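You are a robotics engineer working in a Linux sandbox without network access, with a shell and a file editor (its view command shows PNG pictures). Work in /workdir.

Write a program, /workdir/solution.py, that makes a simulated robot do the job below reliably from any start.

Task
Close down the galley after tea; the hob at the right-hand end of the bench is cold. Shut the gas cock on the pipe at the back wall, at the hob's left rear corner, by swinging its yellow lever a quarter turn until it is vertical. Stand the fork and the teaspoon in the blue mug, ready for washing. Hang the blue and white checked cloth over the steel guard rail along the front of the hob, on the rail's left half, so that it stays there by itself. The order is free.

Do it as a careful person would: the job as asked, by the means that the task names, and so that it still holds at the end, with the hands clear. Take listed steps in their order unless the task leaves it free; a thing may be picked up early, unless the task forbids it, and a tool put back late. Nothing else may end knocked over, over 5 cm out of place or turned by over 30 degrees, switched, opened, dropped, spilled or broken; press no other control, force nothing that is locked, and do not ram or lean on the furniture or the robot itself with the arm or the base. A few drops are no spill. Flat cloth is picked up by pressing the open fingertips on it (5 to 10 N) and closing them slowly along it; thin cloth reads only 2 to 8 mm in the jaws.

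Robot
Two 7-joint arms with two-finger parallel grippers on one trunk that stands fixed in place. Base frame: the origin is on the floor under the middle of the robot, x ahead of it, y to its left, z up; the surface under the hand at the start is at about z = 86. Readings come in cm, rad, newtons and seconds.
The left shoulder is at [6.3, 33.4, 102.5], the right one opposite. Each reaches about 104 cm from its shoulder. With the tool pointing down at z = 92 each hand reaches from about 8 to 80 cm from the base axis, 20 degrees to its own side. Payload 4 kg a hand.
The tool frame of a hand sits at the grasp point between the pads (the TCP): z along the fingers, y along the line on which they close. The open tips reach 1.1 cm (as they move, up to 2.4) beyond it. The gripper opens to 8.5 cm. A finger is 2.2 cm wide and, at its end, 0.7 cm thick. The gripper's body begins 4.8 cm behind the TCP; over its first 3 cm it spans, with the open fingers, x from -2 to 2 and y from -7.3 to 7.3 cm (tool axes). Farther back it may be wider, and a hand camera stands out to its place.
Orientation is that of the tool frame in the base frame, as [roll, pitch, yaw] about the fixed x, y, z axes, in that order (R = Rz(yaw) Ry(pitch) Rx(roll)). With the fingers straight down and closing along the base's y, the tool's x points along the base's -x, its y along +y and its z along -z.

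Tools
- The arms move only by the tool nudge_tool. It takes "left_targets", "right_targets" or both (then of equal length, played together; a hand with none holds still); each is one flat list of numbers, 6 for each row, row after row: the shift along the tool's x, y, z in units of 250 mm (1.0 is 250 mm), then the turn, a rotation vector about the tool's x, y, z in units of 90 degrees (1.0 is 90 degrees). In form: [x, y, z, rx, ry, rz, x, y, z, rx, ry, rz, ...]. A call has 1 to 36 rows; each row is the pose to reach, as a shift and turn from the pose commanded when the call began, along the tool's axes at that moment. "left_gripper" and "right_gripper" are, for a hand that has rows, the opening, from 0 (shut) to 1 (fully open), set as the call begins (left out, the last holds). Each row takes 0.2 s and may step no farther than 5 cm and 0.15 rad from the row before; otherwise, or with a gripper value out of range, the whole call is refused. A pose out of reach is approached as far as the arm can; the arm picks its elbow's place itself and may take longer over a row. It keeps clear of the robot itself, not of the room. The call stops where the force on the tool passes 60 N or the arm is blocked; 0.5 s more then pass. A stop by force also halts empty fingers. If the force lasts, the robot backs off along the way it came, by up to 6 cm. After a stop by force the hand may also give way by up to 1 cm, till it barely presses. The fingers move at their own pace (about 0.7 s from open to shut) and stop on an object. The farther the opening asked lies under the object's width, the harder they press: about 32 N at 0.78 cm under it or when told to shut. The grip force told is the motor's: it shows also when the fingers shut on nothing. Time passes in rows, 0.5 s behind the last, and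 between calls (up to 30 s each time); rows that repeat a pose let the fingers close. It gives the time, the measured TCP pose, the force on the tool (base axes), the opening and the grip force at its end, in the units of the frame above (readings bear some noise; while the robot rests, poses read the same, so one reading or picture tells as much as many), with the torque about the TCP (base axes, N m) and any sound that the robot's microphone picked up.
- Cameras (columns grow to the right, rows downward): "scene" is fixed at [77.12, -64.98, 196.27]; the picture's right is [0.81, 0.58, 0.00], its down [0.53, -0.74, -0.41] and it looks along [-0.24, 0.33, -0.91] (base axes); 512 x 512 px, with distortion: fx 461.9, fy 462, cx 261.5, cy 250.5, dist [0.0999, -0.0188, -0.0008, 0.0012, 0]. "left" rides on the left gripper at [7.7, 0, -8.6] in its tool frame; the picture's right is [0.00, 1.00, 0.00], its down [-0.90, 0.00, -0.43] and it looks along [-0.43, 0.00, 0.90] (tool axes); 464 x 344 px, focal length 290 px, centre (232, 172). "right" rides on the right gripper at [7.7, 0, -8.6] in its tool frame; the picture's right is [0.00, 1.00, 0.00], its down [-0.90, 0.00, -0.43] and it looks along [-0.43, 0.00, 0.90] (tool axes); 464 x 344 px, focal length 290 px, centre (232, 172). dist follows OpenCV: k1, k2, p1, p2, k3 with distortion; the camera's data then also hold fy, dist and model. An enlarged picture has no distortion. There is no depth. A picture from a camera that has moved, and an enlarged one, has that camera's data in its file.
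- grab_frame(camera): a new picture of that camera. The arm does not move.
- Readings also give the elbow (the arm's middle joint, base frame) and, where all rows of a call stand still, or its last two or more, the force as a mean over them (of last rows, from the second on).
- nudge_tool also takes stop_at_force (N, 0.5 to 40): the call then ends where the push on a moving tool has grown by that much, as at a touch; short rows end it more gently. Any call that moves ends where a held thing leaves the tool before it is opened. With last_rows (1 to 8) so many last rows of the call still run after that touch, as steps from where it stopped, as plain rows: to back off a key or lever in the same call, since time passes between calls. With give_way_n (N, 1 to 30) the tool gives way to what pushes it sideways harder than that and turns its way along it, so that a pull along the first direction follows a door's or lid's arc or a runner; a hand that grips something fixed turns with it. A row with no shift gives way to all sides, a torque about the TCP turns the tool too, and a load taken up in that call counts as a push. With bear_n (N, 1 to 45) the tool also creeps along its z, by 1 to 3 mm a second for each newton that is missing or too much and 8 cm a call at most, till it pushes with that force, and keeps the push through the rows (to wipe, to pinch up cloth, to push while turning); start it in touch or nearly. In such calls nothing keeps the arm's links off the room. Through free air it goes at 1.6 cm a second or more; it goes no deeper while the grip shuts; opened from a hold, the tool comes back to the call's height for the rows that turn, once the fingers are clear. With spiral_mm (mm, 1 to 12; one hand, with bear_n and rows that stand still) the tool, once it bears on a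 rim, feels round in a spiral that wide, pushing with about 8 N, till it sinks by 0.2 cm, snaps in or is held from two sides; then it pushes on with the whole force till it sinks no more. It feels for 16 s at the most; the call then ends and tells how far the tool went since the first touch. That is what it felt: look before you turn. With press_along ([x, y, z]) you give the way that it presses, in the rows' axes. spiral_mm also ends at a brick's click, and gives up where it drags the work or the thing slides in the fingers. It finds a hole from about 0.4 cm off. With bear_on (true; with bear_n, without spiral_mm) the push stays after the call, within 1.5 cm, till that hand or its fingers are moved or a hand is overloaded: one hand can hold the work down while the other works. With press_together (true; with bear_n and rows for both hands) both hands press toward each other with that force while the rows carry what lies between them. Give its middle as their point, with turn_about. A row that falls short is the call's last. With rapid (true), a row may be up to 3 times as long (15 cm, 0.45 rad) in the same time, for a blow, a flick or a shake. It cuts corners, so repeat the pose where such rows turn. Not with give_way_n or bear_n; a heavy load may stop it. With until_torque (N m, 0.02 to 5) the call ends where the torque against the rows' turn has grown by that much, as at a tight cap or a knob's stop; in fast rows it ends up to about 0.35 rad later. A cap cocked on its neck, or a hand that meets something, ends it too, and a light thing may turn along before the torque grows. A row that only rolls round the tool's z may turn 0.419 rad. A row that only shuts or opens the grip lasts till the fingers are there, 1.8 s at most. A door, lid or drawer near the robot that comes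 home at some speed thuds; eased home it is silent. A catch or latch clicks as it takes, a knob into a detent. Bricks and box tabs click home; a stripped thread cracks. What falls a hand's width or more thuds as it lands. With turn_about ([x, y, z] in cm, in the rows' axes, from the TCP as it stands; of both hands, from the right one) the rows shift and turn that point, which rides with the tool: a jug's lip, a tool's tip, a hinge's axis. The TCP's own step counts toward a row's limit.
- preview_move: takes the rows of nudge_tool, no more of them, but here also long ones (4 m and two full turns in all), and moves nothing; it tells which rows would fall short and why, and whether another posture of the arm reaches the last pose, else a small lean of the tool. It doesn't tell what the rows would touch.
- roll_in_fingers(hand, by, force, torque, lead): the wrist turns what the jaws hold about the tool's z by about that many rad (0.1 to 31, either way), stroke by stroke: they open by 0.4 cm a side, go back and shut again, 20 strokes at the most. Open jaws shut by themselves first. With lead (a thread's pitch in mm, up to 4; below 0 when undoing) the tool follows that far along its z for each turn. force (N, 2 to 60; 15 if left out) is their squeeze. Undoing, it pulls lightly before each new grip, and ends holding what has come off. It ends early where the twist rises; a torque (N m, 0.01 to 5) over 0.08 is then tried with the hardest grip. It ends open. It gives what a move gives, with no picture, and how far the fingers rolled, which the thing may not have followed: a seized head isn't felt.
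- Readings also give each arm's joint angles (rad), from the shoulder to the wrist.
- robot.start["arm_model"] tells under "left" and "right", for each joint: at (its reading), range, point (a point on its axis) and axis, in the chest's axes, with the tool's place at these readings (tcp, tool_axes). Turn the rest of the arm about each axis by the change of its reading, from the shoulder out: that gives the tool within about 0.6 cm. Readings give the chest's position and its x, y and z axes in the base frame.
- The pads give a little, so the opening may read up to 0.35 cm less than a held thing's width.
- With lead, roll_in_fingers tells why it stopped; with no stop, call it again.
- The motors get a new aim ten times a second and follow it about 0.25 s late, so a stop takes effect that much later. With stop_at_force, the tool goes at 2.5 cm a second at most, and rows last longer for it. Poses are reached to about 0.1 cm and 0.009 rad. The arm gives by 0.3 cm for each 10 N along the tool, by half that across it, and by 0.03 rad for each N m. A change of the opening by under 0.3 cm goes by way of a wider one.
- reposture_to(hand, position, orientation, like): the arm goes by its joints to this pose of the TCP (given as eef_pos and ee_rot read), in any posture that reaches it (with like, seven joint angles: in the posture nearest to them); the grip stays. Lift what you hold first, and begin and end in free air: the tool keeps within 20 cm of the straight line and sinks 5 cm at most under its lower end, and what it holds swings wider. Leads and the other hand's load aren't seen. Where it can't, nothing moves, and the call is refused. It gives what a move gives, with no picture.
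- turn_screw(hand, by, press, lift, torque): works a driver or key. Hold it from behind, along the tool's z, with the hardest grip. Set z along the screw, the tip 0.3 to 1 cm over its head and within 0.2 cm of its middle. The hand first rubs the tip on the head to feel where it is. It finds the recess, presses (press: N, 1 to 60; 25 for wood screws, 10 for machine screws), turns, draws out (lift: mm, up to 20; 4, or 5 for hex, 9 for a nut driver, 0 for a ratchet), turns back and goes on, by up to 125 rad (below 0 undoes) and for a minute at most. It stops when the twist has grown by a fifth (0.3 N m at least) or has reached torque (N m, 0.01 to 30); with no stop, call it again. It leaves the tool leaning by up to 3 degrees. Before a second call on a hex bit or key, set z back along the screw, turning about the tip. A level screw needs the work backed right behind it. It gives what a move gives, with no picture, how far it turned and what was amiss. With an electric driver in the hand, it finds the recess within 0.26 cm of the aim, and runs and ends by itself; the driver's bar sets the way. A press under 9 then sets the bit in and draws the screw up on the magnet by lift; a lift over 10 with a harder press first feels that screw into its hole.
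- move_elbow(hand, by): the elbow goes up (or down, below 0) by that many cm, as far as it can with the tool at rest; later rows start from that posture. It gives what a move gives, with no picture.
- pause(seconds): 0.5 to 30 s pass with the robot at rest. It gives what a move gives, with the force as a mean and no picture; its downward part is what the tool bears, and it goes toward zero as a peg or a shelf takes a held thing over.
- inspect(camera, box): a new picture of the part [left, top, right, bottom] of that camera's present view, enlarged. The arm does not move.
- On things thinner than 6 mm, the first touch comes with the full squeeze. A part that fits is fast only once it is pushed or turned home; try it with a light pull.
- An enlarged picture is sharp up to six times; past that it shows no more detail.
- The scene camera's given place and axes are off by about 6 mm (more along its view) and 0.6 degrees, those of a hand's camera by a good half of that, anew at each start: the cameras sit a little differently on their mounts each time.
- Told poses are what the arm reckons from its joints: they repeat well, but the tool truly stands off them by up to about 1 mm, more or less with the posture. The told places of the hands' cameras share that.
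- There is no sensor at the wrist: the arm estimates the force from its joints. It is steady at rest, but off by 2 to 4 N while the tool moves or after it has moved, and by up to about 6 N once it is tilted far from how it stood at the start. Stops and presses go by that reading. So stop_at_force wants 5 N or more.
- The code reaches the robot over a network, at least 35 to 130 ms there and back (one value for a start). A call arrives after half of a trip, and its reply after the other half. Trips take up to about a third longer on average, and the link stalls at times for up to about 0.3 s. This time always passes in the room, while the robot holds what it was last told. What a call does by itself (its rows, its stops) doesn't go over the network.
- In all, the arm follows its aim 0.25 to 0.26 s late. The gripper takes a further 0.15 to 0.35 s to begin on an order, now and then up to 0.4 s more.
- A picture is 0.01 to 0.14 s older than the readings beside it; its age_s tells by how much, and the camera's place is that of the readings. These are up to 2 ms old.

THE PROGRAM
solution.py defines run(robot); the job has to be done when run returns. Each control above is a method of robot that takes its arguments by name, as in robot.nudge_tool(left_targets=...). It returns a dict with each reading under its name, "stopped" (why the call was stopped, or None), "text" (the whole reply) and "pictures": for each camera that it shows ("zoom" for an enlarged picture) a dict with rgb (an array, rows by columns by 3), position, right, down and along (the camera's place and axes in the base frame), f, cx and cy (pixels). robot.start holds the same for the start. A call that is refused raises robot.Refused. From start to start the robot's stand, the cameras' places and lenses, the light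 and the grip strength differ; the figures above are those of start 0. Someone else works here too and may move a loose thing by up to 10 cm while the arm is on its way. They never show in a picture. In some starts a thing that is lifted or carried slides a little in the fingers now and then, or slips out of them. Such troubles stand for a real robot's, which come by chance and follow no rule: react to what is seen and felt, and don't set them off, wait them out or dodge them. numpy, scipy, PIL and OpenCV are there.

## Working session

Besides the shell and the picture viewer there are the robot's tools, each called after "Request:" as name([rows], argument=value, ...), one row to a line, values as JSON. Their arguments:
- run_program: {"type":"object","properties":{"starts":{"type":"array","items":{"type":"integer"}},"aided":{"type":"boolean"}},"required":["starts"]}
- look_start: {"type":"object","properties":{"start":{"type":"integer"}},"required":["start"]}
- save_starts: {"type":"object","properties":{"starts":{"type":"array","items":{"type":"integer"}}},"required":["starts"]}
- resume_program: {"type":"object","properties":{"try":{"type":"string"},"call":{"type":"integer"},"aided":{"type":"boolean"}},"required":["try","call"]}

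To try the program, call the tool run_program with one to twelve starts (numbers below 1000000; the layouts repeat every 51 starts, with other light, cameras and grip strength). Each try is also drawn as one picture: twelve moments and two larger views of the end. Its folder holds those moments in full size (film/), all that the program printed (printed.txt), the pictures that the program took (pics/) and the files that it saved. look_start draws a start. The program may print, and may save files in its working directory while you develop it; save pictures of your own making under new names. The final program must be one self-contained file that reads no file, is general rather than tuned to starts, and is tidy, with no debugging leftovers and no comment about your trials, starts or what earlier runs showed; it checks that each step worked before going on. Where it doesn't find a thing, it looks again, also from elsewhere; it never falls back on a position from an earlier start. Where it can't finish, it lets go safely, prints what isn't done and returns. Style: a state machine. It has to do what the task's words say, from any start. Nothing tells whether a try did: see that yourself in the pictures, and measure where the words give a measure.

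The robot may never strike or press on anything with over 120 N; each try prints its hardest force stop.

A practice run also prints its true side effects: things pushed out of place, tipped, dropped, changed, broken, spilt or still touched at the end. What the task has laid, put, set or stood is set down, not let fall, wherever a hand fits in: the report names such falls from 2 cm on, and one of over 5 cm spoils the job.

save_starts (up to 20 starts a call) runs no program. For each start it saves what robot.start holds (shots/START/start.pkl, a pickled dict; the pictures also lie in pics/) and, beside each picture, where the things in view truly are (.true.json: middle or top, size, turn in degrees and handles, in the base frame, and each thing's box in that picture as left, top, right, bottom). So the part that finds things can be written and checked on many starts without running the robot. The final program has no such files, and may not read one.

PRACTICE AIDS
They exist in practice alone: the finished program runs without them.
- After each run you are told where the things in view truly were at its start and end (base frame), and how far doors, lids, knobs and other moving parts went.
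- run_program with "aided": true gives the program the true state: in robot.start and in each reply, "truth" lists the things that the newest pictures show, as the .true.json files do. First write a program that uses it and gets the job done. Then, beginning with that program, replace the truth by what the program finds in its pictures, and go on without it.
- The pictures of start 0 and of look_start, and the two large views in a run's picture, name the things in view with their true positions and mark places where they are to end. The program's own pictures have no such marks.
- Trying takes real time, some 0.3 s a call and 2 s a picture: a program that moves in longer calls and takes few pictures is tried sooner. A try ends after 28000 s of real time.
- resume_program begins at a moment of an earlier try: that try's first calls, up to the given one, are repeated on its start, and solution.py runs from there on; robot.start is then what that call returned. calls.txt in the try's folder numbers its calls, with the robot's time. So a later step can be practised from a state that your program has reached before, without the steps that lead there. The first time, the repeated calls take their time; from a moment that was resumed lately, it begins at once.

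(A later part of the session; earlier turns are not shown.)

```bash
cd /workdir; cat dev/p0_head.py dev/p1_vision.py
```

```text
"""Closes down the galley: shuts the gas cock, stands the cutlery in the mug and hangs the cloth over the rail.

The right hand does the work; the left hand only carries a second camera. Lengths are in cm, in the base frame.
"""
import math
from contextlib import suppress
from dataclasses import dataclass

import cv2
import numpy as np
from scipy import ndimage, optimize, spatial
from scipy.sparse import csgraph
from scipy.spatial.transform import Rotation

BENCH = 86.0
UP = np.array([0.0, 0.0, 1.0])
CAMERA_PLACE = np.array([7.7, 0.0, -8.6])
CAMERA_AXES = np.array([[0.0, 1.0, 0.0], [-0.902, 0.0, -0.431], [-0.431, 0.0, 0.902]])


def unit(v):
    v = np.asarray(v, float)
    return v / np.linalg.norm(v)


def level(degrees):
    """The horizontal unit vector with that heading."""
    return np.array([math.cos(math.radians(degrees)), math.sin(math.radians(degrees)), 0.0])


def heading(v):
    return math.degrees(math.atan2(v[1], v[0]))


def at_height(point, height):
    """The point over or under the given one at that height above the bench."""
    return np.array([point[0], point[1], BENCH + height])


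def disc(size):
    size = int(round(size)) | 1
    return cv2.getStructuringElement(cv2.MORPH_ELLIPSE, (size, size))


def blur(image, sigma):
    return cv2.GaussianBlur(image, (0, 0), sigma)


class View:
    """One picture of a hand camera, with the camera's geometry."""

    def __init__(self, picture, opening):
        self.rgb = np.asarray(picture["rgb"], np.float32)
        self.log = np.log(blur(self.rgb, 0.6) + 8.0)
        self.shade = self.log.mean(2)
        self.origin = np.asarray(picture["position"], float)
        self.axes = np.array([picture["right"], picture["down"], picture["along"]], float)
        self.focal = float(picture["f"])
        self.centre = np.array([picture["cx"], picture["cy"]], float)
        self.clear = self._beside_fingers(opening)

    def _pixels(self, local):
        return self.centre + self.focal * local[..., :2] / np.maximum(local[..., 2:], 0.1)

    def _beside_fingers(self, opening):
        """Mask of the pixels that the hand's own fingers do not hide."""
        mask = np.ones(self.rgb.shape[:2], np.uint8)
        gap, tip = opening / 2, 2.8 - 1.3 * (opening / 8.5) ** 2
        finger = ((1.3, gap - 0.3, gap + 1.3, tip), (1.5, gap - 0.2, gap + 2.2, tip - 4.5))
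        linkage = ((1.6, gap - 0.1, gap + 3.6, tip - 4.2), (2.2, gap - 0.1, 7.5, -6.0))
        for side in (-1, 1):
            for part in (finger, linkage):
                corners = np.array([[sx * x, side * y, z] for x, y0, y1, z in part for sx in (-1, 1) for y in (y0, y1)])
                pixels = self._pixels((corners - CAMERA_PLACE) @ CAMERA_AXES.T)
                cv2.fillConvexPoly(mask, cv2.convexHull(pixels.round().astype(np.int32)), 0)
        return mask.astype(np.float32)

    def project(self, points):
        return self._pixels((np.asarray(points, float) - self.origin) @ self.axes.T)

    def ray(self, pixel):
        return unit(np.append((np.asarray(pixel, float) - self.centre) / self.focal, 1.0) @ self.axes)

    def sample(self, image, points):
        """The image's values where the points appear, and which of the points are in sight."""
        shape = np.shape(points)[:-1]
        pixels = (self.project(points) - 0.5).astype(np.float32).reshape(-1, shape[-1], 2)
        values = cv2.remap(image, pixels, None, cv2.INTER_LINEAR, borderMode=cv2.BORDER_REPLICATE)
        seen = cv2.remap(self.clear, pixels, None, cv2.INTER_LINEAR) > 0.99
        return values.reshape(shape + image.shape[2:]), seen.reshape(shape)

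    def on_level(self, pixel, z):
        ray = self.ray(pixel)
        return self.origin + ray * (z - self.origin[2]) / min(ray[2], -0.2)


class Plan:
    """A regular grid on a level plane, onto which pictures are rectified. Rows run along x, columns along y."""

    def __init__(self, low, high, z, step):
        self.low, self.z, self.step = np.asarray(low[:2], float), z, step
        x, y = np.meshgrid(np.arange(low[0], high[0], step), np.arange(low[1], high[1], step), indexing="ij")
        self.points = np.dstack([x, y, np.full_like(x, z)])

    @classmethod
    def under(cls, view, z, step, reach=36.0):
        """The part of the plane that the view shows well."""
        height, width = view.rgb.shape[:2]
        corners = np.array([view.on_level((u, v), z) for u in (0, width) for v in (0, height)])
        middle = view.on_level(view.centre, z)
        return cls(np.maximum(corners.min(0), middle - reach), np.minimum(corners.max(0), middle + reach), z, step)

    def place(self, row, column):
        return np.array([self.low[0] + row * self.step, self.low[1] + column * self.step, self.z])

    def sample(self, image, points):
        cells = ((points[..., :2] - self.low) / self.step).astype(np.float32)
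        return cv2.remap(image.astype(np.float32), cells[..., 1], cells[..., 0], cv2.INTER_LINEAR)


def peaks(score, spacing, floor, count):
    """Cells of the highest local maxima of a map."""
    rows, columns = np.nonzero((score >= ndimage.maximum_filter(score, spacing)) & (score > floor))
    order = np.argsort(-score[rows, columns])[:count]
    return list(zip(rows[order], columns[order]))


def run_around(flags, index, gap):
    """First and last index of the run of set flags at the index, bridging short gaps."""
    bridged = ndimage.binary_closing(flags, np.ones(gap + 1)) | flags
    labels, _ = ndimage.label(bridged)
    if not labels[index]:
        return None
    members = np.nonzero(labels == labels[index])[0]
    return members[0], members[-1]


# ---------------------------------------------------------------- cutlery

@dataclass
class Piece:
    """A piece of cutlery that lies on the bench: its handle's end, the heading toward its head, its length."""

    end: np.ndarray
    degrees: float
    length: float

    @property
    def along(self):
        return level(self.degrees)

    @property
    def middle(self):
        return self.at(self.length / 2)

    @property
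    def stub(self):
        """How far from the handle's end the piece is gripped."""
        return float(np.clip(self.length - 10.6, 2.8, 5.0))

    def at(self, s, t=0.0):
        """The points that lie s along the piece from the handle's end and t to its side."""
        return self.end + np.multiply.outer(s, self.along) + np.multiply.outer(t, level(self.degrees + 90))

    def patch(self, first, last, offsets, count=12):
        return self.at(*np.meshgrid(np.linspace(first, last, count), offsets))

    def parts(self):
        """The end, three stretches of handle, the head, its two shoulders and the tip: the patch of each and those beside it."""
        core, wide, length = np.array([-0.2, 0, 0.2]), np.linspace(-1, 1, 5), self.length
        cuts, head, neck = np.linspace(0.3, length - 5, 4), (length - 3.6, length - 1.6), (length - 10, length - 8)
        return [(self.patch(0, 0.8, core), [self.patch(-1.1, -0.3, core), self.patch(-2.5, -0.3, core)]),
                *((self.patch(*stretch, core), [self.patch(*stretch, core + side) for side in (-1.5, 1.5)]) for stretch in zip(cuts, cuts[1:])),
                (self.patch(*head, wide), [self.patch(length - 4, length, core + side) for side in (-2.4, 2.4)]),
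                *((self.patch(*head, core + side), [self.patch(*neck, core + 1.2 * side)]) for side in (-0.9, 0.9)),
                (self.patch(length - 0.9, length, wide / 2), [self.patch(length + 0.3, length + 1.2, wide / 2)])]


class Marks:
    """How strongly each spot of the bench stands out, from 0 to 1, in a shade that ignores blue checks; 0.5 if unknown."""

    WEIGHTS = np.array([2, 2, 2, 2, 2, 1, 1, 2]) / 14

    def __init__(self, view, rail):
        self.plan = Plan.under(view, BENCH + 0.8, 0.15)
        unchecked = view.log[..., 2] + np.interp(blueness(view), (0, 0.11, 0.5, 0.85), (0, 0.1, 0.27, 0.3)).astype(np.float32)
        shade, seen = view.sample(unchecked, self.plan.points)
        shade = shade[tuple(ndimage.distance_transform_edt(~seen, return_distances=False, return_indices=True))]
        ground = cv2.medianBlur(np.clip((shade - 2) * 64 + 0.5, 0, 255).astype(np.uint8), 41).astype(np.float32) / 64 + 2
        edges = cv2.morphologyEx(shade, cv2.MORPH_GRADIENT, disc(3))
        ink = np.maximum(0.8 * edges, np.minimum(np.abs(shade - blur(ground, 2)), cv2.dilate(edges, disc(7))))
        ink = np.clip((cv2.morphologyEx(ink, cv2.MORPH_CLOSE, disc(3)) - 0.08) / 0.35, 0, 1)
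        share = (rail.left[2] - self.plan.z) / (view.origin[2] - self.plan.z)
        hob = rail.encloses(self.plan.points, 0.6) | (rail.distances(self.plan.points + share * (view.origin - self.plan.points)) < 0.9)
        pale = ground > np.percentile(ground[seen], 90) - 1.0
        depth, _ = rail.depth_and_left(self.plan.points)
        self.ink = blur(np.where(seen & pale & ~hob & (depth > -14) & (depth < 62), ink, 0.5).astype(np.float32), 1.0)

    def contrasts(self, piece):
        def mean(patch):
            return self.plan.sample(self.ink, patch).mean()

        return np.array([mean(inside) - np.mean([mean(patch) for patch in beside]) for inside, beside in piece.parts()])

    def guesses(self, length, count=4):
        """The poses in which a piece of this length best matches the marks."""
        ink, step, half = cv2.resize(self.ink, None, fx=0.5, fy=0.5, interpolation=cv2.INTER_AREA), 2 * self.plan.step, 45
        headings, scores = np.arange(0, 360, 5), []
        for degrees in headings:
            kernel = np.zeros((2 * half + 1, 2 * half + 1), np.float32)
            for weight, (inside, beside) in zip(self.WEIGHTS, Piece(-length / 2 * level(degrees), degrees, length).parts()):
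                for share, patch in [(1, inside)] + [(-1 / len(beside), patch) for patch in beside]:
                    cells = np.round(patch[..., :2].reshape(-1, 2) / step + half).astype(int)
                    np.add.at(kernel, tuple(cells.T), weight * share / len(cells))
            scores.append(cv2.filter2D(ink, -1, kernel, borderType=cv2.BORDER_REPLICATE))
        middles = self.plan.points[:2 * ink.shape[0]:2, :2 * ink.shape[1]:2]
        best, turn = np.max(scores, 0), headings[np.argmax(scores, 0)]
        return [Piece(middles[cell] - length / 2 * level(turn[cell]), turn[cell], length) for cell in peaks(best, 11, 0.25, count)]

    def fit(self, piece, weights=WEIGHTS):
        """The piece moved a little, to where it matches the marks best."""
        def varied(change):
            return Piece(piece.at(change[0], change[1]), piece.degrees + math.degrees((change[2] - change[1]) / piece.length),
                         piece.length + change[3] - change[0])

        def misfit(change):
            return 0.01 * (change[3] - change[0]) ** 2 - weights @ self.contrasts(varied(change))

        options = {"initial_simplex": np.vstack([np.zeros(4), 0.4 * np.eye(4)]), "xatol": 0.03, "fatol": 0.003}
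        return varied(optimize.minimize(misfit, np.zeros(4), method="Nelder-Mead", options=options).x)


def find_cutlery(view, rail):
    """The pieces of cutlery that lie on the bench."""
    marks, found = Marks(view, rail), []
    for length in (19, 14):
        for piece in map(marks.fit, marks.guesses(length)):
            contrasts = marks.contrasts(piece)
            is_new = all(np.linalg.norm(piece.middle - other.middle) > 4.5 for other in found)
            if is_new and contrasts[:-1].min() > 0.22 and contrasts[-1] > 0.1 and marks.WEIGHTS @ contrasts > 0.66:
                found.append(piece)
    return found


def retrace_handle(view, rail, piece):
    """The piece, corrected by a close view of its handle; None if the handle is no longer about there."""
    marks = Marks(view, rail)
    seen = marks.fit(piece, np.array([1, 1, 1, 0.5, 0, 0, 0, 0]) / 3.5)
    stayed = np.linalg.norm(seen.end - piece.end) < 1.6 and abs(seen.degrees - piece.degrees) < 8
    return Piece(seen.end, seen.degrees, piece.length) if stayed and marks.contrasts(seen)[:2].min() > 0.3 else None


# ---------------------------------------------------------------- cloth

def blueness(view):
    """Blue against red, from the picture's own white."""
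    blue = view.log[..., 2] - view.log[..., 0]
    light = view.log.min(2)
    return blue - np.median(blue[light >= np.percentile(light, 65)])


def check_dots(view, points, step):
    """The largest group of the cloth's dark blue squares, as points of the given grid."""
    colours, seen = view.sample(np.dstack([blueness(view), view.log[..., 0]]), points)
    colours = blur(colours, 0.35 / step)
    shifts = [np.round(level(degrees)[:2] * 1.1 / step).astype(int) for degrees in range(0, 360, 45)]
    around = np.array([np.roll(colours, shift, (0, 1)) for shift in shifts])
    (blue, red), (blue_around, red_around) = np.moveaxis(colours, -1, 0), np.moveaxis(around, -1, 0)
    rise = blue - ((blue_around[:4] + blue_around[4:]) / 2).max(0)
    rise *= (blue > 0.1) & (blue > blue_around.max(0)) & (red < np.median(red_around, 0)) & ndimage.binary_erosion(seen, iterations=3)
    dots = np.array([points[cell] for cell in peaks(rise, int(1.6 / step), 0.06, 200)]).reshape(-1, 3)
    if not len(dots):
        return dots
    _, groups = csgraph.connected_components(spatial.distance_matrix(dots, dots) < 4.7)
    return dots[groups == np.argmax(np.bincount(groups))]


def find_checks(view, height):
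    """The cloth's dark squares, taken to lie at that height above the bench."""
    plan = Plan.under(view, BENCH + height, 0.2)
    return check_dots(view, plan.points, plan.step)


def checks_stay(dots, view):
    """Tells whether these dark squares still lie where they did."""
    now = find_checks(view, dots[0][2] - BENCH)
    return len(now) > 0 and np.median(spatial.distance_matrix(dots, now).min(1)) < 0.6


# ---------------------------------------------------------------- guard rail

@dataclass
class Rail:
    """The front guard rail. Places in the galley are given from its left end: a depth, a way to the left, a height."""

    left: np.ndarray
    right: np.ndarray

    @property
    def leftward(self):
        return unit(self.left - self.right)

    @property
    def inward(self):
        return np.cross(self.leftward, UP)

    def at(self, share):
        return self.left + share * (self.right - self.left)

    def place(self, depth, left, height):
        return at_height(self.left + depth * self.inward + left * self.leftward, height)

    def depth_and_left(self, points):
        return (points - self.left) @ self.inward, (points - self.left) @ self.leftward

    def encloses(self, points, margin=0.0):
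        depth, left = self.depth_and_left(points)
        return (depth > margin) & (left < -margin)

    def way_out(self, point):
        """The level direction that leads away from the hob at this point, and the point's gap to the rail along it."""
        depth, left = self.depth_and_left(point)
        return (-self.inward, -depth) if -depth > left else (self.leftward, left)

    def distances(self, points):
        """From each point to the front rail or to the side rail that runs back from its left end."""
        depth, left = self.depth_and_left(points)
        aside = np.minimum(np.hypot(depth, np.maximum(left, 0)), np.hypot(left, np.minimum(depth, 0)))
        return np.hypot(aside, points[..., 2] - self.left[2])


def bar_strength(views, points, step):
    """Evidence, common to all views that see the place, for a thin bar running along the grid's rows."""
    maps, sights = [], []
    for view in views:
        shade, seen = view.sample(view.shade, points)
        edges = np.minimum(np.abs(np.gradient(cv2.blur(shade, (int(1.5 / step), 1)), axis=0)) / step, 1.5)
        maps.append(np.where(seen, cv2.blur(edges, (1, int(1.3 / step) | 1)), np.inf))
        sights.append(seen)
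    enough = np.sum(sights, 0) >= 2
    common = np.where(enough, np.min(maps, 0), 0).astype(np.float32)
    wide, reach = cv2.blur(common, (1, int(1.5 / step) | 1)), int(2.2 / step)
    return common - (np.roll(wide, reach, 0) + np.roll(wide, -reach, 0)) / 2, enough


def find_rail(views):
    """The long level bar that runs across in front of the robot, well above the bench."""
    step = 0.25
    feet = np.array([view.on_level(view.centre, BENCH) for view in views])
    low, high = feet.min(0) - (14, 28, 0), feet.max(0) + (14, 28, 0)
    best = (0, None, None)
    for z in np.arange(BENCH + 5.5, BENCH + 14, 0.75):
        plan = Plan(low, high, z, step)
        strength, _ = bar_strength(views, plan.points, step)
        rows, columns = strength.shape
        for slope in np.arange(-0.2, 0.201, 0.0125):
            shear = np.array([[1, 0, 0], [slope, 1, -slope * columns / 2]])
            sums = cv2.warpAffine(strength, shear, (columns, rows), flags=cv2.INTER_LINEAR | cv2.WARP_INVERSE_MAP).sum(1)
            if sums.max() > best[0]:
                best = (sums.max(), plan.place(np.argmax(sums), columns / 2), unit([slope, 1, 0]))
    _, point, along = best
    if point is None:
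        return None
    s, t = np.arange(-60, 60, step), np.arange(-4, 4.01, step)

    def profile(shift):
        direction = unit(along + [shift[2] / 40, 0, 0])
        middle = point + [shift[0] + shift[1] * lean, 0, shift[1]]
        strip = middle + t[:, None, None] * np.cross(direction, UP) + s[None, :, None] * direction
        strength, enough = bar_strength(views, strip, step)
        return strength[len(t) // 2 - 1:len(t) // 2 + 2].mean(0), enough[len(t) // 2], strip[len(t) // 2]

    sight = np.mean([view.origin for view in views], 0) - point
    lean = sight[0] / sight[2]
    fit = optimize.minimize(lambda shift: -profile(shift)[0].sum(), np.zeros(3), method="Nelder-Mead",
                            options={"initial_simplex": np.vstack([np.zeros(3), np.diag([0.2, 0.6, 0.3])]), "xatol": 0.03, "fatol": 0.1})
    strength, enough, line = profile(fit.x)
    smooth = ndimage.uniform_filter1d(strength, int(20 / step))
    present = ndimage.binary_opening(strength > 0.25 * smooth.max(), np.ones(int(1.5 / step)))
    run = run_around(present, np.argmax(smooth), int(9 / step))
    if smooth.max() < 0.2 or run is None or (run[1] - run[0]) * step < 30:
        return None
    if not enough[max(run[0] - 8, 0):run[1] + 9].all():
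        return None
    return Rail(line[run[1]], line[run[0]])


# ---------------------------------------------------------------- mug

@dataclass
class Mug:
    rim: np.ndarray
    radius: float

    @property
    def foot(self):
        return at_height(self.rim, 0)


CIRCLE = np.array([level(degrees) for degrees in range(0, 360, 6)])


def mug_colours(view, blue, mug):
    """How well the view shows a blue wall under this rim and a pale inside; None if it does not show them."""
    facing = heading(view.origin - mug.rim)
    wall = np.array([[mug.foot + 0.88 * mug.radius * level(facing + turn) + share * (mug.rim - mug.foot)
                      for turn in range(-50, 51, 10)] for share in np.linspace(0.15, 0.8, 6)])
    outside, seen = view.sample(blue, wall)
    inside, seen_inside = view.sample(blue, mug.rim + 0.6 * mug.radius * CIRCLE)
    if seen.mean() < 0.5 or seen_inside.mean() < 0.5:
        return None
    return float((outside[seen] > 0.17).mean() * (inside[seen_inside] < 0.17).mean())


def find_mug(views, known=None):
    """The upright blue mug, by its dark rim. Its size takes two views; one does where the size is known."""
    step = 0.25
    ridges = [np.minimum(blur(cv2.morphologyEx(view.shade, cv2.MORPH_BLACKHAT, disc(13)), 1.0), 0.6) for view in views]
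    blues = [blueness(view) for view in views]
    heights = [known.rim[2]] if known else np.arange(BENCH + 6, BENCH + 12.1, 0.6)
    radii = [known.radius] if known else np.arange(3.2, 5.3, 0.4)
    needed = 1 if known else 2
    feet = np.array([view.on_level(view.centre, BENCH + 8) for view in views])
    distance = np.hypot(*np.mgrid[-28:29, -28:29]) * step
    guesses = []
    for z in heights:
        plan = Plan(feet.min(0) - 26, feet.max(0) + 26, z, step)
        samples = [view.sample(ridge, plan.points) for view, ridge in zip(views, ridges)]
        count = np.sum([seen for _, seen in samples], 0)
        mean = (np.sum([value * seen for value, seen in samples], 0) / np.maximum(count, needed)).astype(np.float32)
        for radius in radii:
            ring, sides = np.abs(distance - radius) < 0.25, np.abs(np.abs(distance - radius) - 0.9) < 0.25
            score = cv2.filter2D(mean, -1, (ring / ring.sum() - sides / sides.sum()).astype(np.float32))
            guesses += [(score[cell], Mug(plan.place(*cell), radius)) for cell in peaks(score, 17, 0.03, 4)]

    def rim_strength(mug):
        samples = [view.sample(ridge, mug.rim + mug.radius * CIRCLE) for view, ridge in zip(views, ridges)]
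        return [value[seen].mean() for value, seen in samples if seen.mean() > 0.6]

    def merit(mug):
        colours = [c for c in (mug_colours(view, blue, mug) for view, blue in zip(views, blues)) if c is not None]
        return np.mean(colours) if len(colours) >= needed else 0.0

    rated = [(strength * merit(mug), mug) for strength, mug in sorted(guesses, key=lambda guess: -guess[0])[:80]]
    if not rated:
        return None
    first = max(rated, key=lambda guess: guess[0])[1]

    def varied(change):
        change = np.pad(change, (0, 4 - len(change)))
        return Mug(first.rim + change[:3], first.radius + change[3])

    free = 2 if known else 4
    fit = optimize.minimize(lambda change: -sum(rim_strength(varied(change))), np.zeros(free), method="Nelder-Mead",
                            options={"initial_simplex": np.vstack([np.zeros(free), 0.25 * np.eye(free)]), "xatol": 0.02})
    mug = varied(fit.x)
    strengths = rim_strength(mug)
    return mug if len(strengths) >= needed and np.mean(strengths) > 0.08 and merit(mug) > 0.6 else None


# ---------------------------------------------------------------- gas cock

@dataclass
class Lever:
    hub: np.ndarray
    tip: np.ndarray
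    width: float

    @property
    def length(self):
        return float(np.linalg.norm(self.tip - self.hub))

    @property
    def along(self):
        return unit(self.tip - self.hub)

    @property
    def middle(self):
        return (self.hub + self.tip) / 2


def yellow_bars(view):
    """Plain yellow bars in the picture: the pixels of both ends, the width, and the brass seen round each end."""
    yellow = (view.log @ np.array([-1, 2, -1], np.float32)) * view.clear
    yellow[view.log[..., 0] < view.log[..., 1] - 0.25] = 0
    labels, count = ndimage.label(yellow > 0.45)
    rows, columns = np.indices(yellow.shape)
    bars = []
    for label in 1 + np.nonzero(np.bincount(labels.ravel(), minlength=2)[1:] > 80)[0]:
        blob = (labels == label) & (yellow > 0.5 * np.percentile(yellow[labels == label], 75))
        pixels = np.column_stack([columns[blob], rows[blob]]).astype(np.float32)
        inlying = np.ones(len(pixels), bool)
        for _ in range(4):
            ux, uy, x, y = cv2.fitLine(pixels[inlying], cv2.DIST_L1, 0, 0.01, 0.01).ravel()
            s, t = (pixels - (x, y)) @ (ux, uy), (pixels - (x, y)) @ (-uy, ux)
            sections = np.bincount((s - s.min()).astype(int))
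            width = float(np.median(sections))
            inlying = np.abs(t) < 0.6 * width
        filled = np.nonzero(np.bincount((s[inlying] - s.min()).astype(int)) > 0.5 * width)[0]
        if not len(filled) or not 3.2 < (filled[-1] - filled[0]) / max(width, 1) < 8 or inlying.mean() < 0.7:
            continue
        ends = np.array([(x, y) + (s.min() + k) * np.array([ux, uy]) for k in (filled[0] - 0.5, filled[-1] + 1)])
        if not ndimage.binary_erosion(view.clear, iterations=3)[blob].all():
            continue
        beside = np.abs((columns - x) * -uy + (rows - y) * ux) > 0.8 * width
        brass = [float(np.clip(yellow - 0.15, 0, 0.4)[beside & (np.hypot(columns - u, rows - v) < 2 * width)].sum()) for u, v in ends]
        bars.append((ends + 0.5, width, np.array(brass) / width ** 2))
    return bars


def crossing(views, pixels):
    """The point nearest to the pixels' rays, and how far they pass from it."""
    across = [np.eye(3) - np.outer(ray, ray) for ray in (view.ray(pixel) for view, pixel in zip(views, pixels))]
    point = np.linalg.solve(sum(across), sum(a @ view.origin for a, view in zip(across, views)))
    return point, max(np.linalg.norm(a @ (point - view.origin)) for a, view in zip(across, views))


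def find_lever(first, second):
    """The cock's yellow lever, from two views."""
    best, least = None, 1.0
    for ends, width, brass in yellow_bars(first):
        for others, _, other_brass in yellow_bars(second):
            if (ends[1] - ends[0]) @ (others[1] - others[0]) < 0:
                others, other_brass = others[::-1], other_brass[::-1]
            middle, miss = crossing((first, second), (ends.mean(0), others.mean(0)))
            points = [crossing((first, second), pair)[0] for pair in zip(ends, others)]
            hub = int(np.argmax(brass + other_brass))
            depth = (middle - first.origin) @ first.axes[2]
            lever = Lever(points[hub], points[1 - hub], width * depth / first.focal)
            if miss < least and depth > 5 and 5 < lever.length < 14 and middle[2] > BENCH + 5:
                best, least = lever, miss
    return best


# ---------------------------------------------------------------- changes between two pictures

def fine_change(before, after):
    """What is new and thin in the second of two pictures from one place; soft shadows and exposure drop out."""
    change = blur(after.log - before.log, 0.6)
    soft = cv2.medianBlur(np.clip(change * 60 + 128.5, 0, 255).astype(np.uint8), 17).astype(np.float32)
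    change = np.abs(change - (soft - 128) / 60).max(2)
    return np.clip(change - 1.5 * np.median(change), 0, 0.3)


def held_handle(before, after, pinch, tool, stub, length):
    """How a held handle lies in the tool's x-z plane: its pivot in degrees and the stub that juts out behind."""
    change = fine_change(before, after)
    reach = np.concatenate([np.arange(0.4 - stub, -1.5, 0.15), np.arange(2.0, 0.65 * length - stub, 0.15)])
    offsets, pivots = np.arange(-1.8, 1.81, 0.1), np.arange(-40, 41)

    def evidence(degrees, reach):
        along = -math.cos(math.radians(degrees)) * tool[:, 0] + math.sin(math.radians(degrees)) * tool[:, 2]
        values, _ = after.sample(change, pinch + offsets[:, None, None] * tool[:, 2] + reach[None, :, None] * along)
        return values[7:-7] - (values[:-14] + values[14:]) / 2

    scores = np.array([evidence(degrees, reach).mean(1) for degrees in pivots])
    turn, offset = np.unravel_index(np.argmax(scores), scores.shape)
    if scores.max() < 0.06:
        return None
    behind = np.arange(1.2, stub + 3, 0.1)
    rows = evidence(pivots[turn], -behind)[max(offset - 3, 0):offset + 4].max(0)
    last = np.argmax(np.cumsum(rows - 0.4 * scores.max()))
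    return float(pivots[turn]), float(behind[last])


def new_handle(before, after, mug):
    """How plainly the second picture shows a new handle that leans on the mug's rim from inside."""
    change = fine_change(before, after)
    best = 0.0
    for outward in CIRCLE:
        for run in (0.9, 1.2, 1.5):
            along = unit(run * mug.radius * outward + mug.rim - mug.foot)
            aside = unit(np.cross(along, mug.rim - after.origin))
            line = mug.rim + 0.9 * mug.radius * outward + np.arange(-2.5, 3.0, 0.15)[:, None] * along
            values, _ = after.sample(change, line + np.arange(-1.6, 1.61, 0.1)[:, None, None] * aside)
            best = max(best, float((values[9:-9] - (values[:-18] + values[18:]) / 2).mean(1).max()))
    return best


def hanging_length(view, pinch):
    """How far a pinched cloth hangs down."""
    aside = unit(np.cross(UP, pinch - view.origin))
    points = pinch - np.arange(0, 38, 0.2)[:, None, None] * UP + np.arange(-14, 14, 0.2)[None, :, None] * aside
    depths = np.sort(pinch[2] - check_dots(view, points, 0.2)[:, 2])
    return float(min(depths[-1], depths[-3] + 2.0)) if len(depths) >= 5 else None


def cloth_over_rail(views, rail):
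    """Where the cloth hangs over the rail, as a share of the rail's length; None if it does not.

    The two views stand a little apart along the rail, so that the checks agree only at their true height.
    """
    dots = np.vstack([find_checks(view, rail.left[2] - 2 - BENCH) for view in views])
    if len(dots) < 8:
        return None
    span = rail.right - rail.left
    share, depths = float(np.median((dots - rail.left) @ span / (span @ span))), (dots - rail.left) @ rail.inward
    patch = rail.at(share) + np.arange(-1.5, 1.6, 0.2)[:, None, None] * rail.inward + np.arange(-6, 6.1, 0.2)[None, :, None] * unit(span)
    blues = [blueness(view) for view in views]

    def agreement(z):
        patterns = [view.sample(blue, patch + (z - rail.left[2]) * UP)[0] for view, blue in zip(views, blues)]
        return np.corrcoef([(pattern - cv2.blur(pattern, (15, 1))).ravel() for pattern in patterns])[0, 1]

    height = max(np.arange(BENCH, rail.left[2] + 4, 0.5), key=agreement)
    on_top = height > rail.left[2] - 1.5 and agreement(height) > 0.6
    return share if on_top and depths.min() < -0.8 and depths.max() > 0.8 else None
```

```bash
cd /workdir; cat dev/p2_arm.py
```

```text
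# ---------------------------------------------------------------- arms

class Hindered(Exception):
    """The arm did not get where it was sent."""


class Slipped(Exception):
    """What the hand held has left it."""


def aim(azimuth, lift=0.0, roll=0.0):
    """Tool axes with the fingers raised by lift from straight down toward the azimuth, the camera on the upper side."""
    ahead, angle = level(azimuth), math.radians(lift)
    x, z = ahead * math.cos(angle) + UP * math.sin(angle), ahead * math.sin(angle) - UP * math.cos(angle)
    return np.column_stack([x, np.cross(z, x), z]) @ Rotation.from_euler("x", roll, degrees=True).as_matrix()


def camera_pose(place, target):
    """The tool pose that puts a hand's camera at the place, looking at the target."""
    along = unit(target - place)
    right = unit(np.cross(along, UP))
    axes = Rotation.from_matrix(np.column_stack([right, np.cross(along, right), along]) @ CAMERA_AXES).as_matrix()
    return place - axes @ CAMERA_PLACE, axes


def turn_between(first, second):
    return Rotation.from_matrix(first.T @ second).as_rotvec()


def gripper_outline(opening):
    """Points along the outer links of both fingers and along the gripper's body, in tool axes."""
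    gap = opening / 2
    knees = np.array([(gap, 2.3), (gap + 2.6, -2.75), (5.66 + 0.22 * gap, -7.1), (4.0, -11.0)])
    profile = np.vstack([np.linspace(first, second, 10) for first, second in zip(knees, knees[1:])])
    body = [(y, z) for y in (0.0, 1.5, 3.0) for z in np.arange(-5.2, -11, -0.8)]
    return np.array([(side * x, other * y, z) for x, points in ((1.0, profile), (1.7, body))
                     for y, z in points for side in (-1, 1) for other in (-1, 1)])


class Kinematics:
    """The arm's model, used to ask for postures with the elbow up and the wrist far from its limits."""

    def __init__(self, start, side):
        model, chest, origin = start["arm_model"][side], np.array(start["chest axes"]).T, np.array(start["chest position"])
        self.zero, self.limits = np.array(model["at"]), np.array(model["range"])
        self.points = np.array(model["point"]) @ chest.T + origin
        self.axes = np.array([unit(chest @ axis) for axis in model["axis"]])
        self.tcp, self.tool = chest @ model["tcp"] + origin, chest @ np.array(model["tool_axes"]).T

    def forward(self, angles):
        turn, shift, points, axes = np.eye(3), np.zeros(3), [], []
        for point, axis, angle in zip(self.points, self.axes, angles - self.zero):
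            points.append(turn @ point + shift)
            axes.append(turn @ axis)
            joint = Rotation.from_rotvec(axis * angle).as_matrix()
            turn, shift = turn @ joint, shift + turn @ (point - joint @ point)
        return turn @ self.tcp + shift, turn @ self.tool, np.array(points), np.array(axes)

    def posture(self, position, rotation, wrist):
        azimuth = math.radians(heading(position - self.points[1])) * self.axes[0][2]
        seed = np.array([azimuth, 0.3, 0.0, 1.3, *wrist])
        angles = seed
        for round_ in range(80):
            tcp, tool, points, axes = self.forward(angles)
            error = np.concatenate([(position - tcp) / 50, Rotation.from_matrix(rotation @ tool.T).as_rotvec()])
            jacobian = np.vstack([np.cross(axes, tcp - points).T / 50, axes.T])
            inverse = jacobian.T @ np.linalg.inv(jacobian @ jacobian.T + 1e-3 * np.eye(6))
            step = inverse @ error
            if round_ < 65:
                step += (np.eye(7) - inverse @ jacobian) @ ((seed - angles) * [0, 0, 0.3, 0, 0.1, 0, 0])
            angles = np.clip(angles + step * min(1, 0.3 / (np.abs(step).max() + 1e-9)), *(self.limits + [0.03, -0.03]).T)
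        return angles


class Arm:
    """Moves one hand by poses in the base frame, and watches over what it holds."""

    def __init__(self, robot, side, wrist):
        self.robot, self.side, self.wrist = robot, side, wrist
        self.kinematics = Kinematics(robot.start, side)
        self.holding = False
        self._read(robot.start)
        self.position, self.rotation = self.measured

    def reaches(self, position, rotation):
        tcp, *_ = self.kinematics.forward(self.kinematics.posture(position, rotation, self.wrist))
        return np.linalg.norm(tcp - position) < 0.2

    def _read(self, reply):
        self.measured = np.array(reply[self.side + "_eef_pos"]), Rotation.from_euler("xyz", reply[self.side + "_ee_rot"]).as_matrix()
        self.opening = reply[self.side + "_opening"]

    def _finish(self, reply, pose, may_touch=False, creeps=False):
        """Takes in a move's reply; tells whether the move ended at a touch."""
        self._read(reply)
        stop = reply["stopped"] or ""
        short = np.linalg.norm(self.measured[0] - pose[0]) > 1.2 or np.linalg.norm(turn_between(self.measured[1], pose[1])) > 0.1
        self.position, self.rotation = self.measured if stop or short or creeps else pose
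        if self.holding and (self.opening < 0.1 or "left the tool" in stop):
            self.holding = False
            raise Slipped("the thing slipped out of the fingers")
        if may_touch and "as much as was asked" in stop:
            return True
        if stop or (short and not creeps):
            raise Hindered(stop or "the pose is out of reach")
        return False

    def _send(self, rows, grip=None, **options):
        numbers = [np.concatenate([self.rotation.T @ (position - self.position) / 25, turn_between(self.rotation, rotation) / (math.pi / 2)])
                   for position, rotation in rows]
        options[self.side + "_targets"] = np.ravel(numbers).tolist()
        if grip is not None:
            options[self.side + "_gripper"] = float(grip)
        return self._finish(self.robot.nudge_tool(**options), rows[-1], "stop_at_force" in options, "bear_n" in options)

    def follow(self, poses, step=4.0, turn=0.12, grip=None, touch=None):
        """Goes through the poses in rows of at most step cm and turn rad; tells whether a push of touch N ended it."""
        rows, last = [], (self.position, self.rotation)
        for position, rotation in poses:
            shift, spin = position - last[0], turn_between(last[1], rotation)
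            count = max(1, math.ceil(np.linalg.norm(shift) / step), math.ceil(np.linalg.norm(spin) / turn))
            rows += [(last[0] + shift * k / count, last[1] @ Rotation.from_rotvec(spin * k / count).as_matrix()) for k in range(1, count + 1)]
            last = (position, rotation)
        batch = min(36, int(2.8 / turn))
        options = {"stop_at_force": touch} if touch else {}
        return any(self._send(rows[first:first + batch], grip, **options) for first in range(0, len(rows), batch))

    def move(self, position, rotation=None, **options):
        return self.follow([(position, self.rotation if rotation is None else rotation)], **options)

    def shift(self, offset, **options):
        return self.move(self.position + offset, **options)

    def grip(self, opening, **options):
        self._send([(self.position, self.rotation)] * 4, opening, **options)

    def release(self, opening):
        self.holding = False
        self.grip(opening)

    def travel(self, position, rotation):
        """Goes to a pose through free air; a large turn is made by the joints, so that the elbow stays up."""
        if np.linalg.norm(turn_between(self.rotation, rotation)) > 0.65:
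            try:
                reply = self.robot.reposture_to(hand=self.side, position=position.tolist(),
                                                orientation=Rotation.from_matrix(rotation).as_euler("xyz").tolist(),
                                                like=self.kinematics.posture(position, rotation, self.wrist).tolist())
            except self.robot.Refused:
                pass
            else:
                self._finish(reply, (position, rotation))
                return
        self.move(position, rotation)

    def look(self):
        return View(self.robot.grab_frame(camera=self.side)["pictures"][self.side], self.opening)
```

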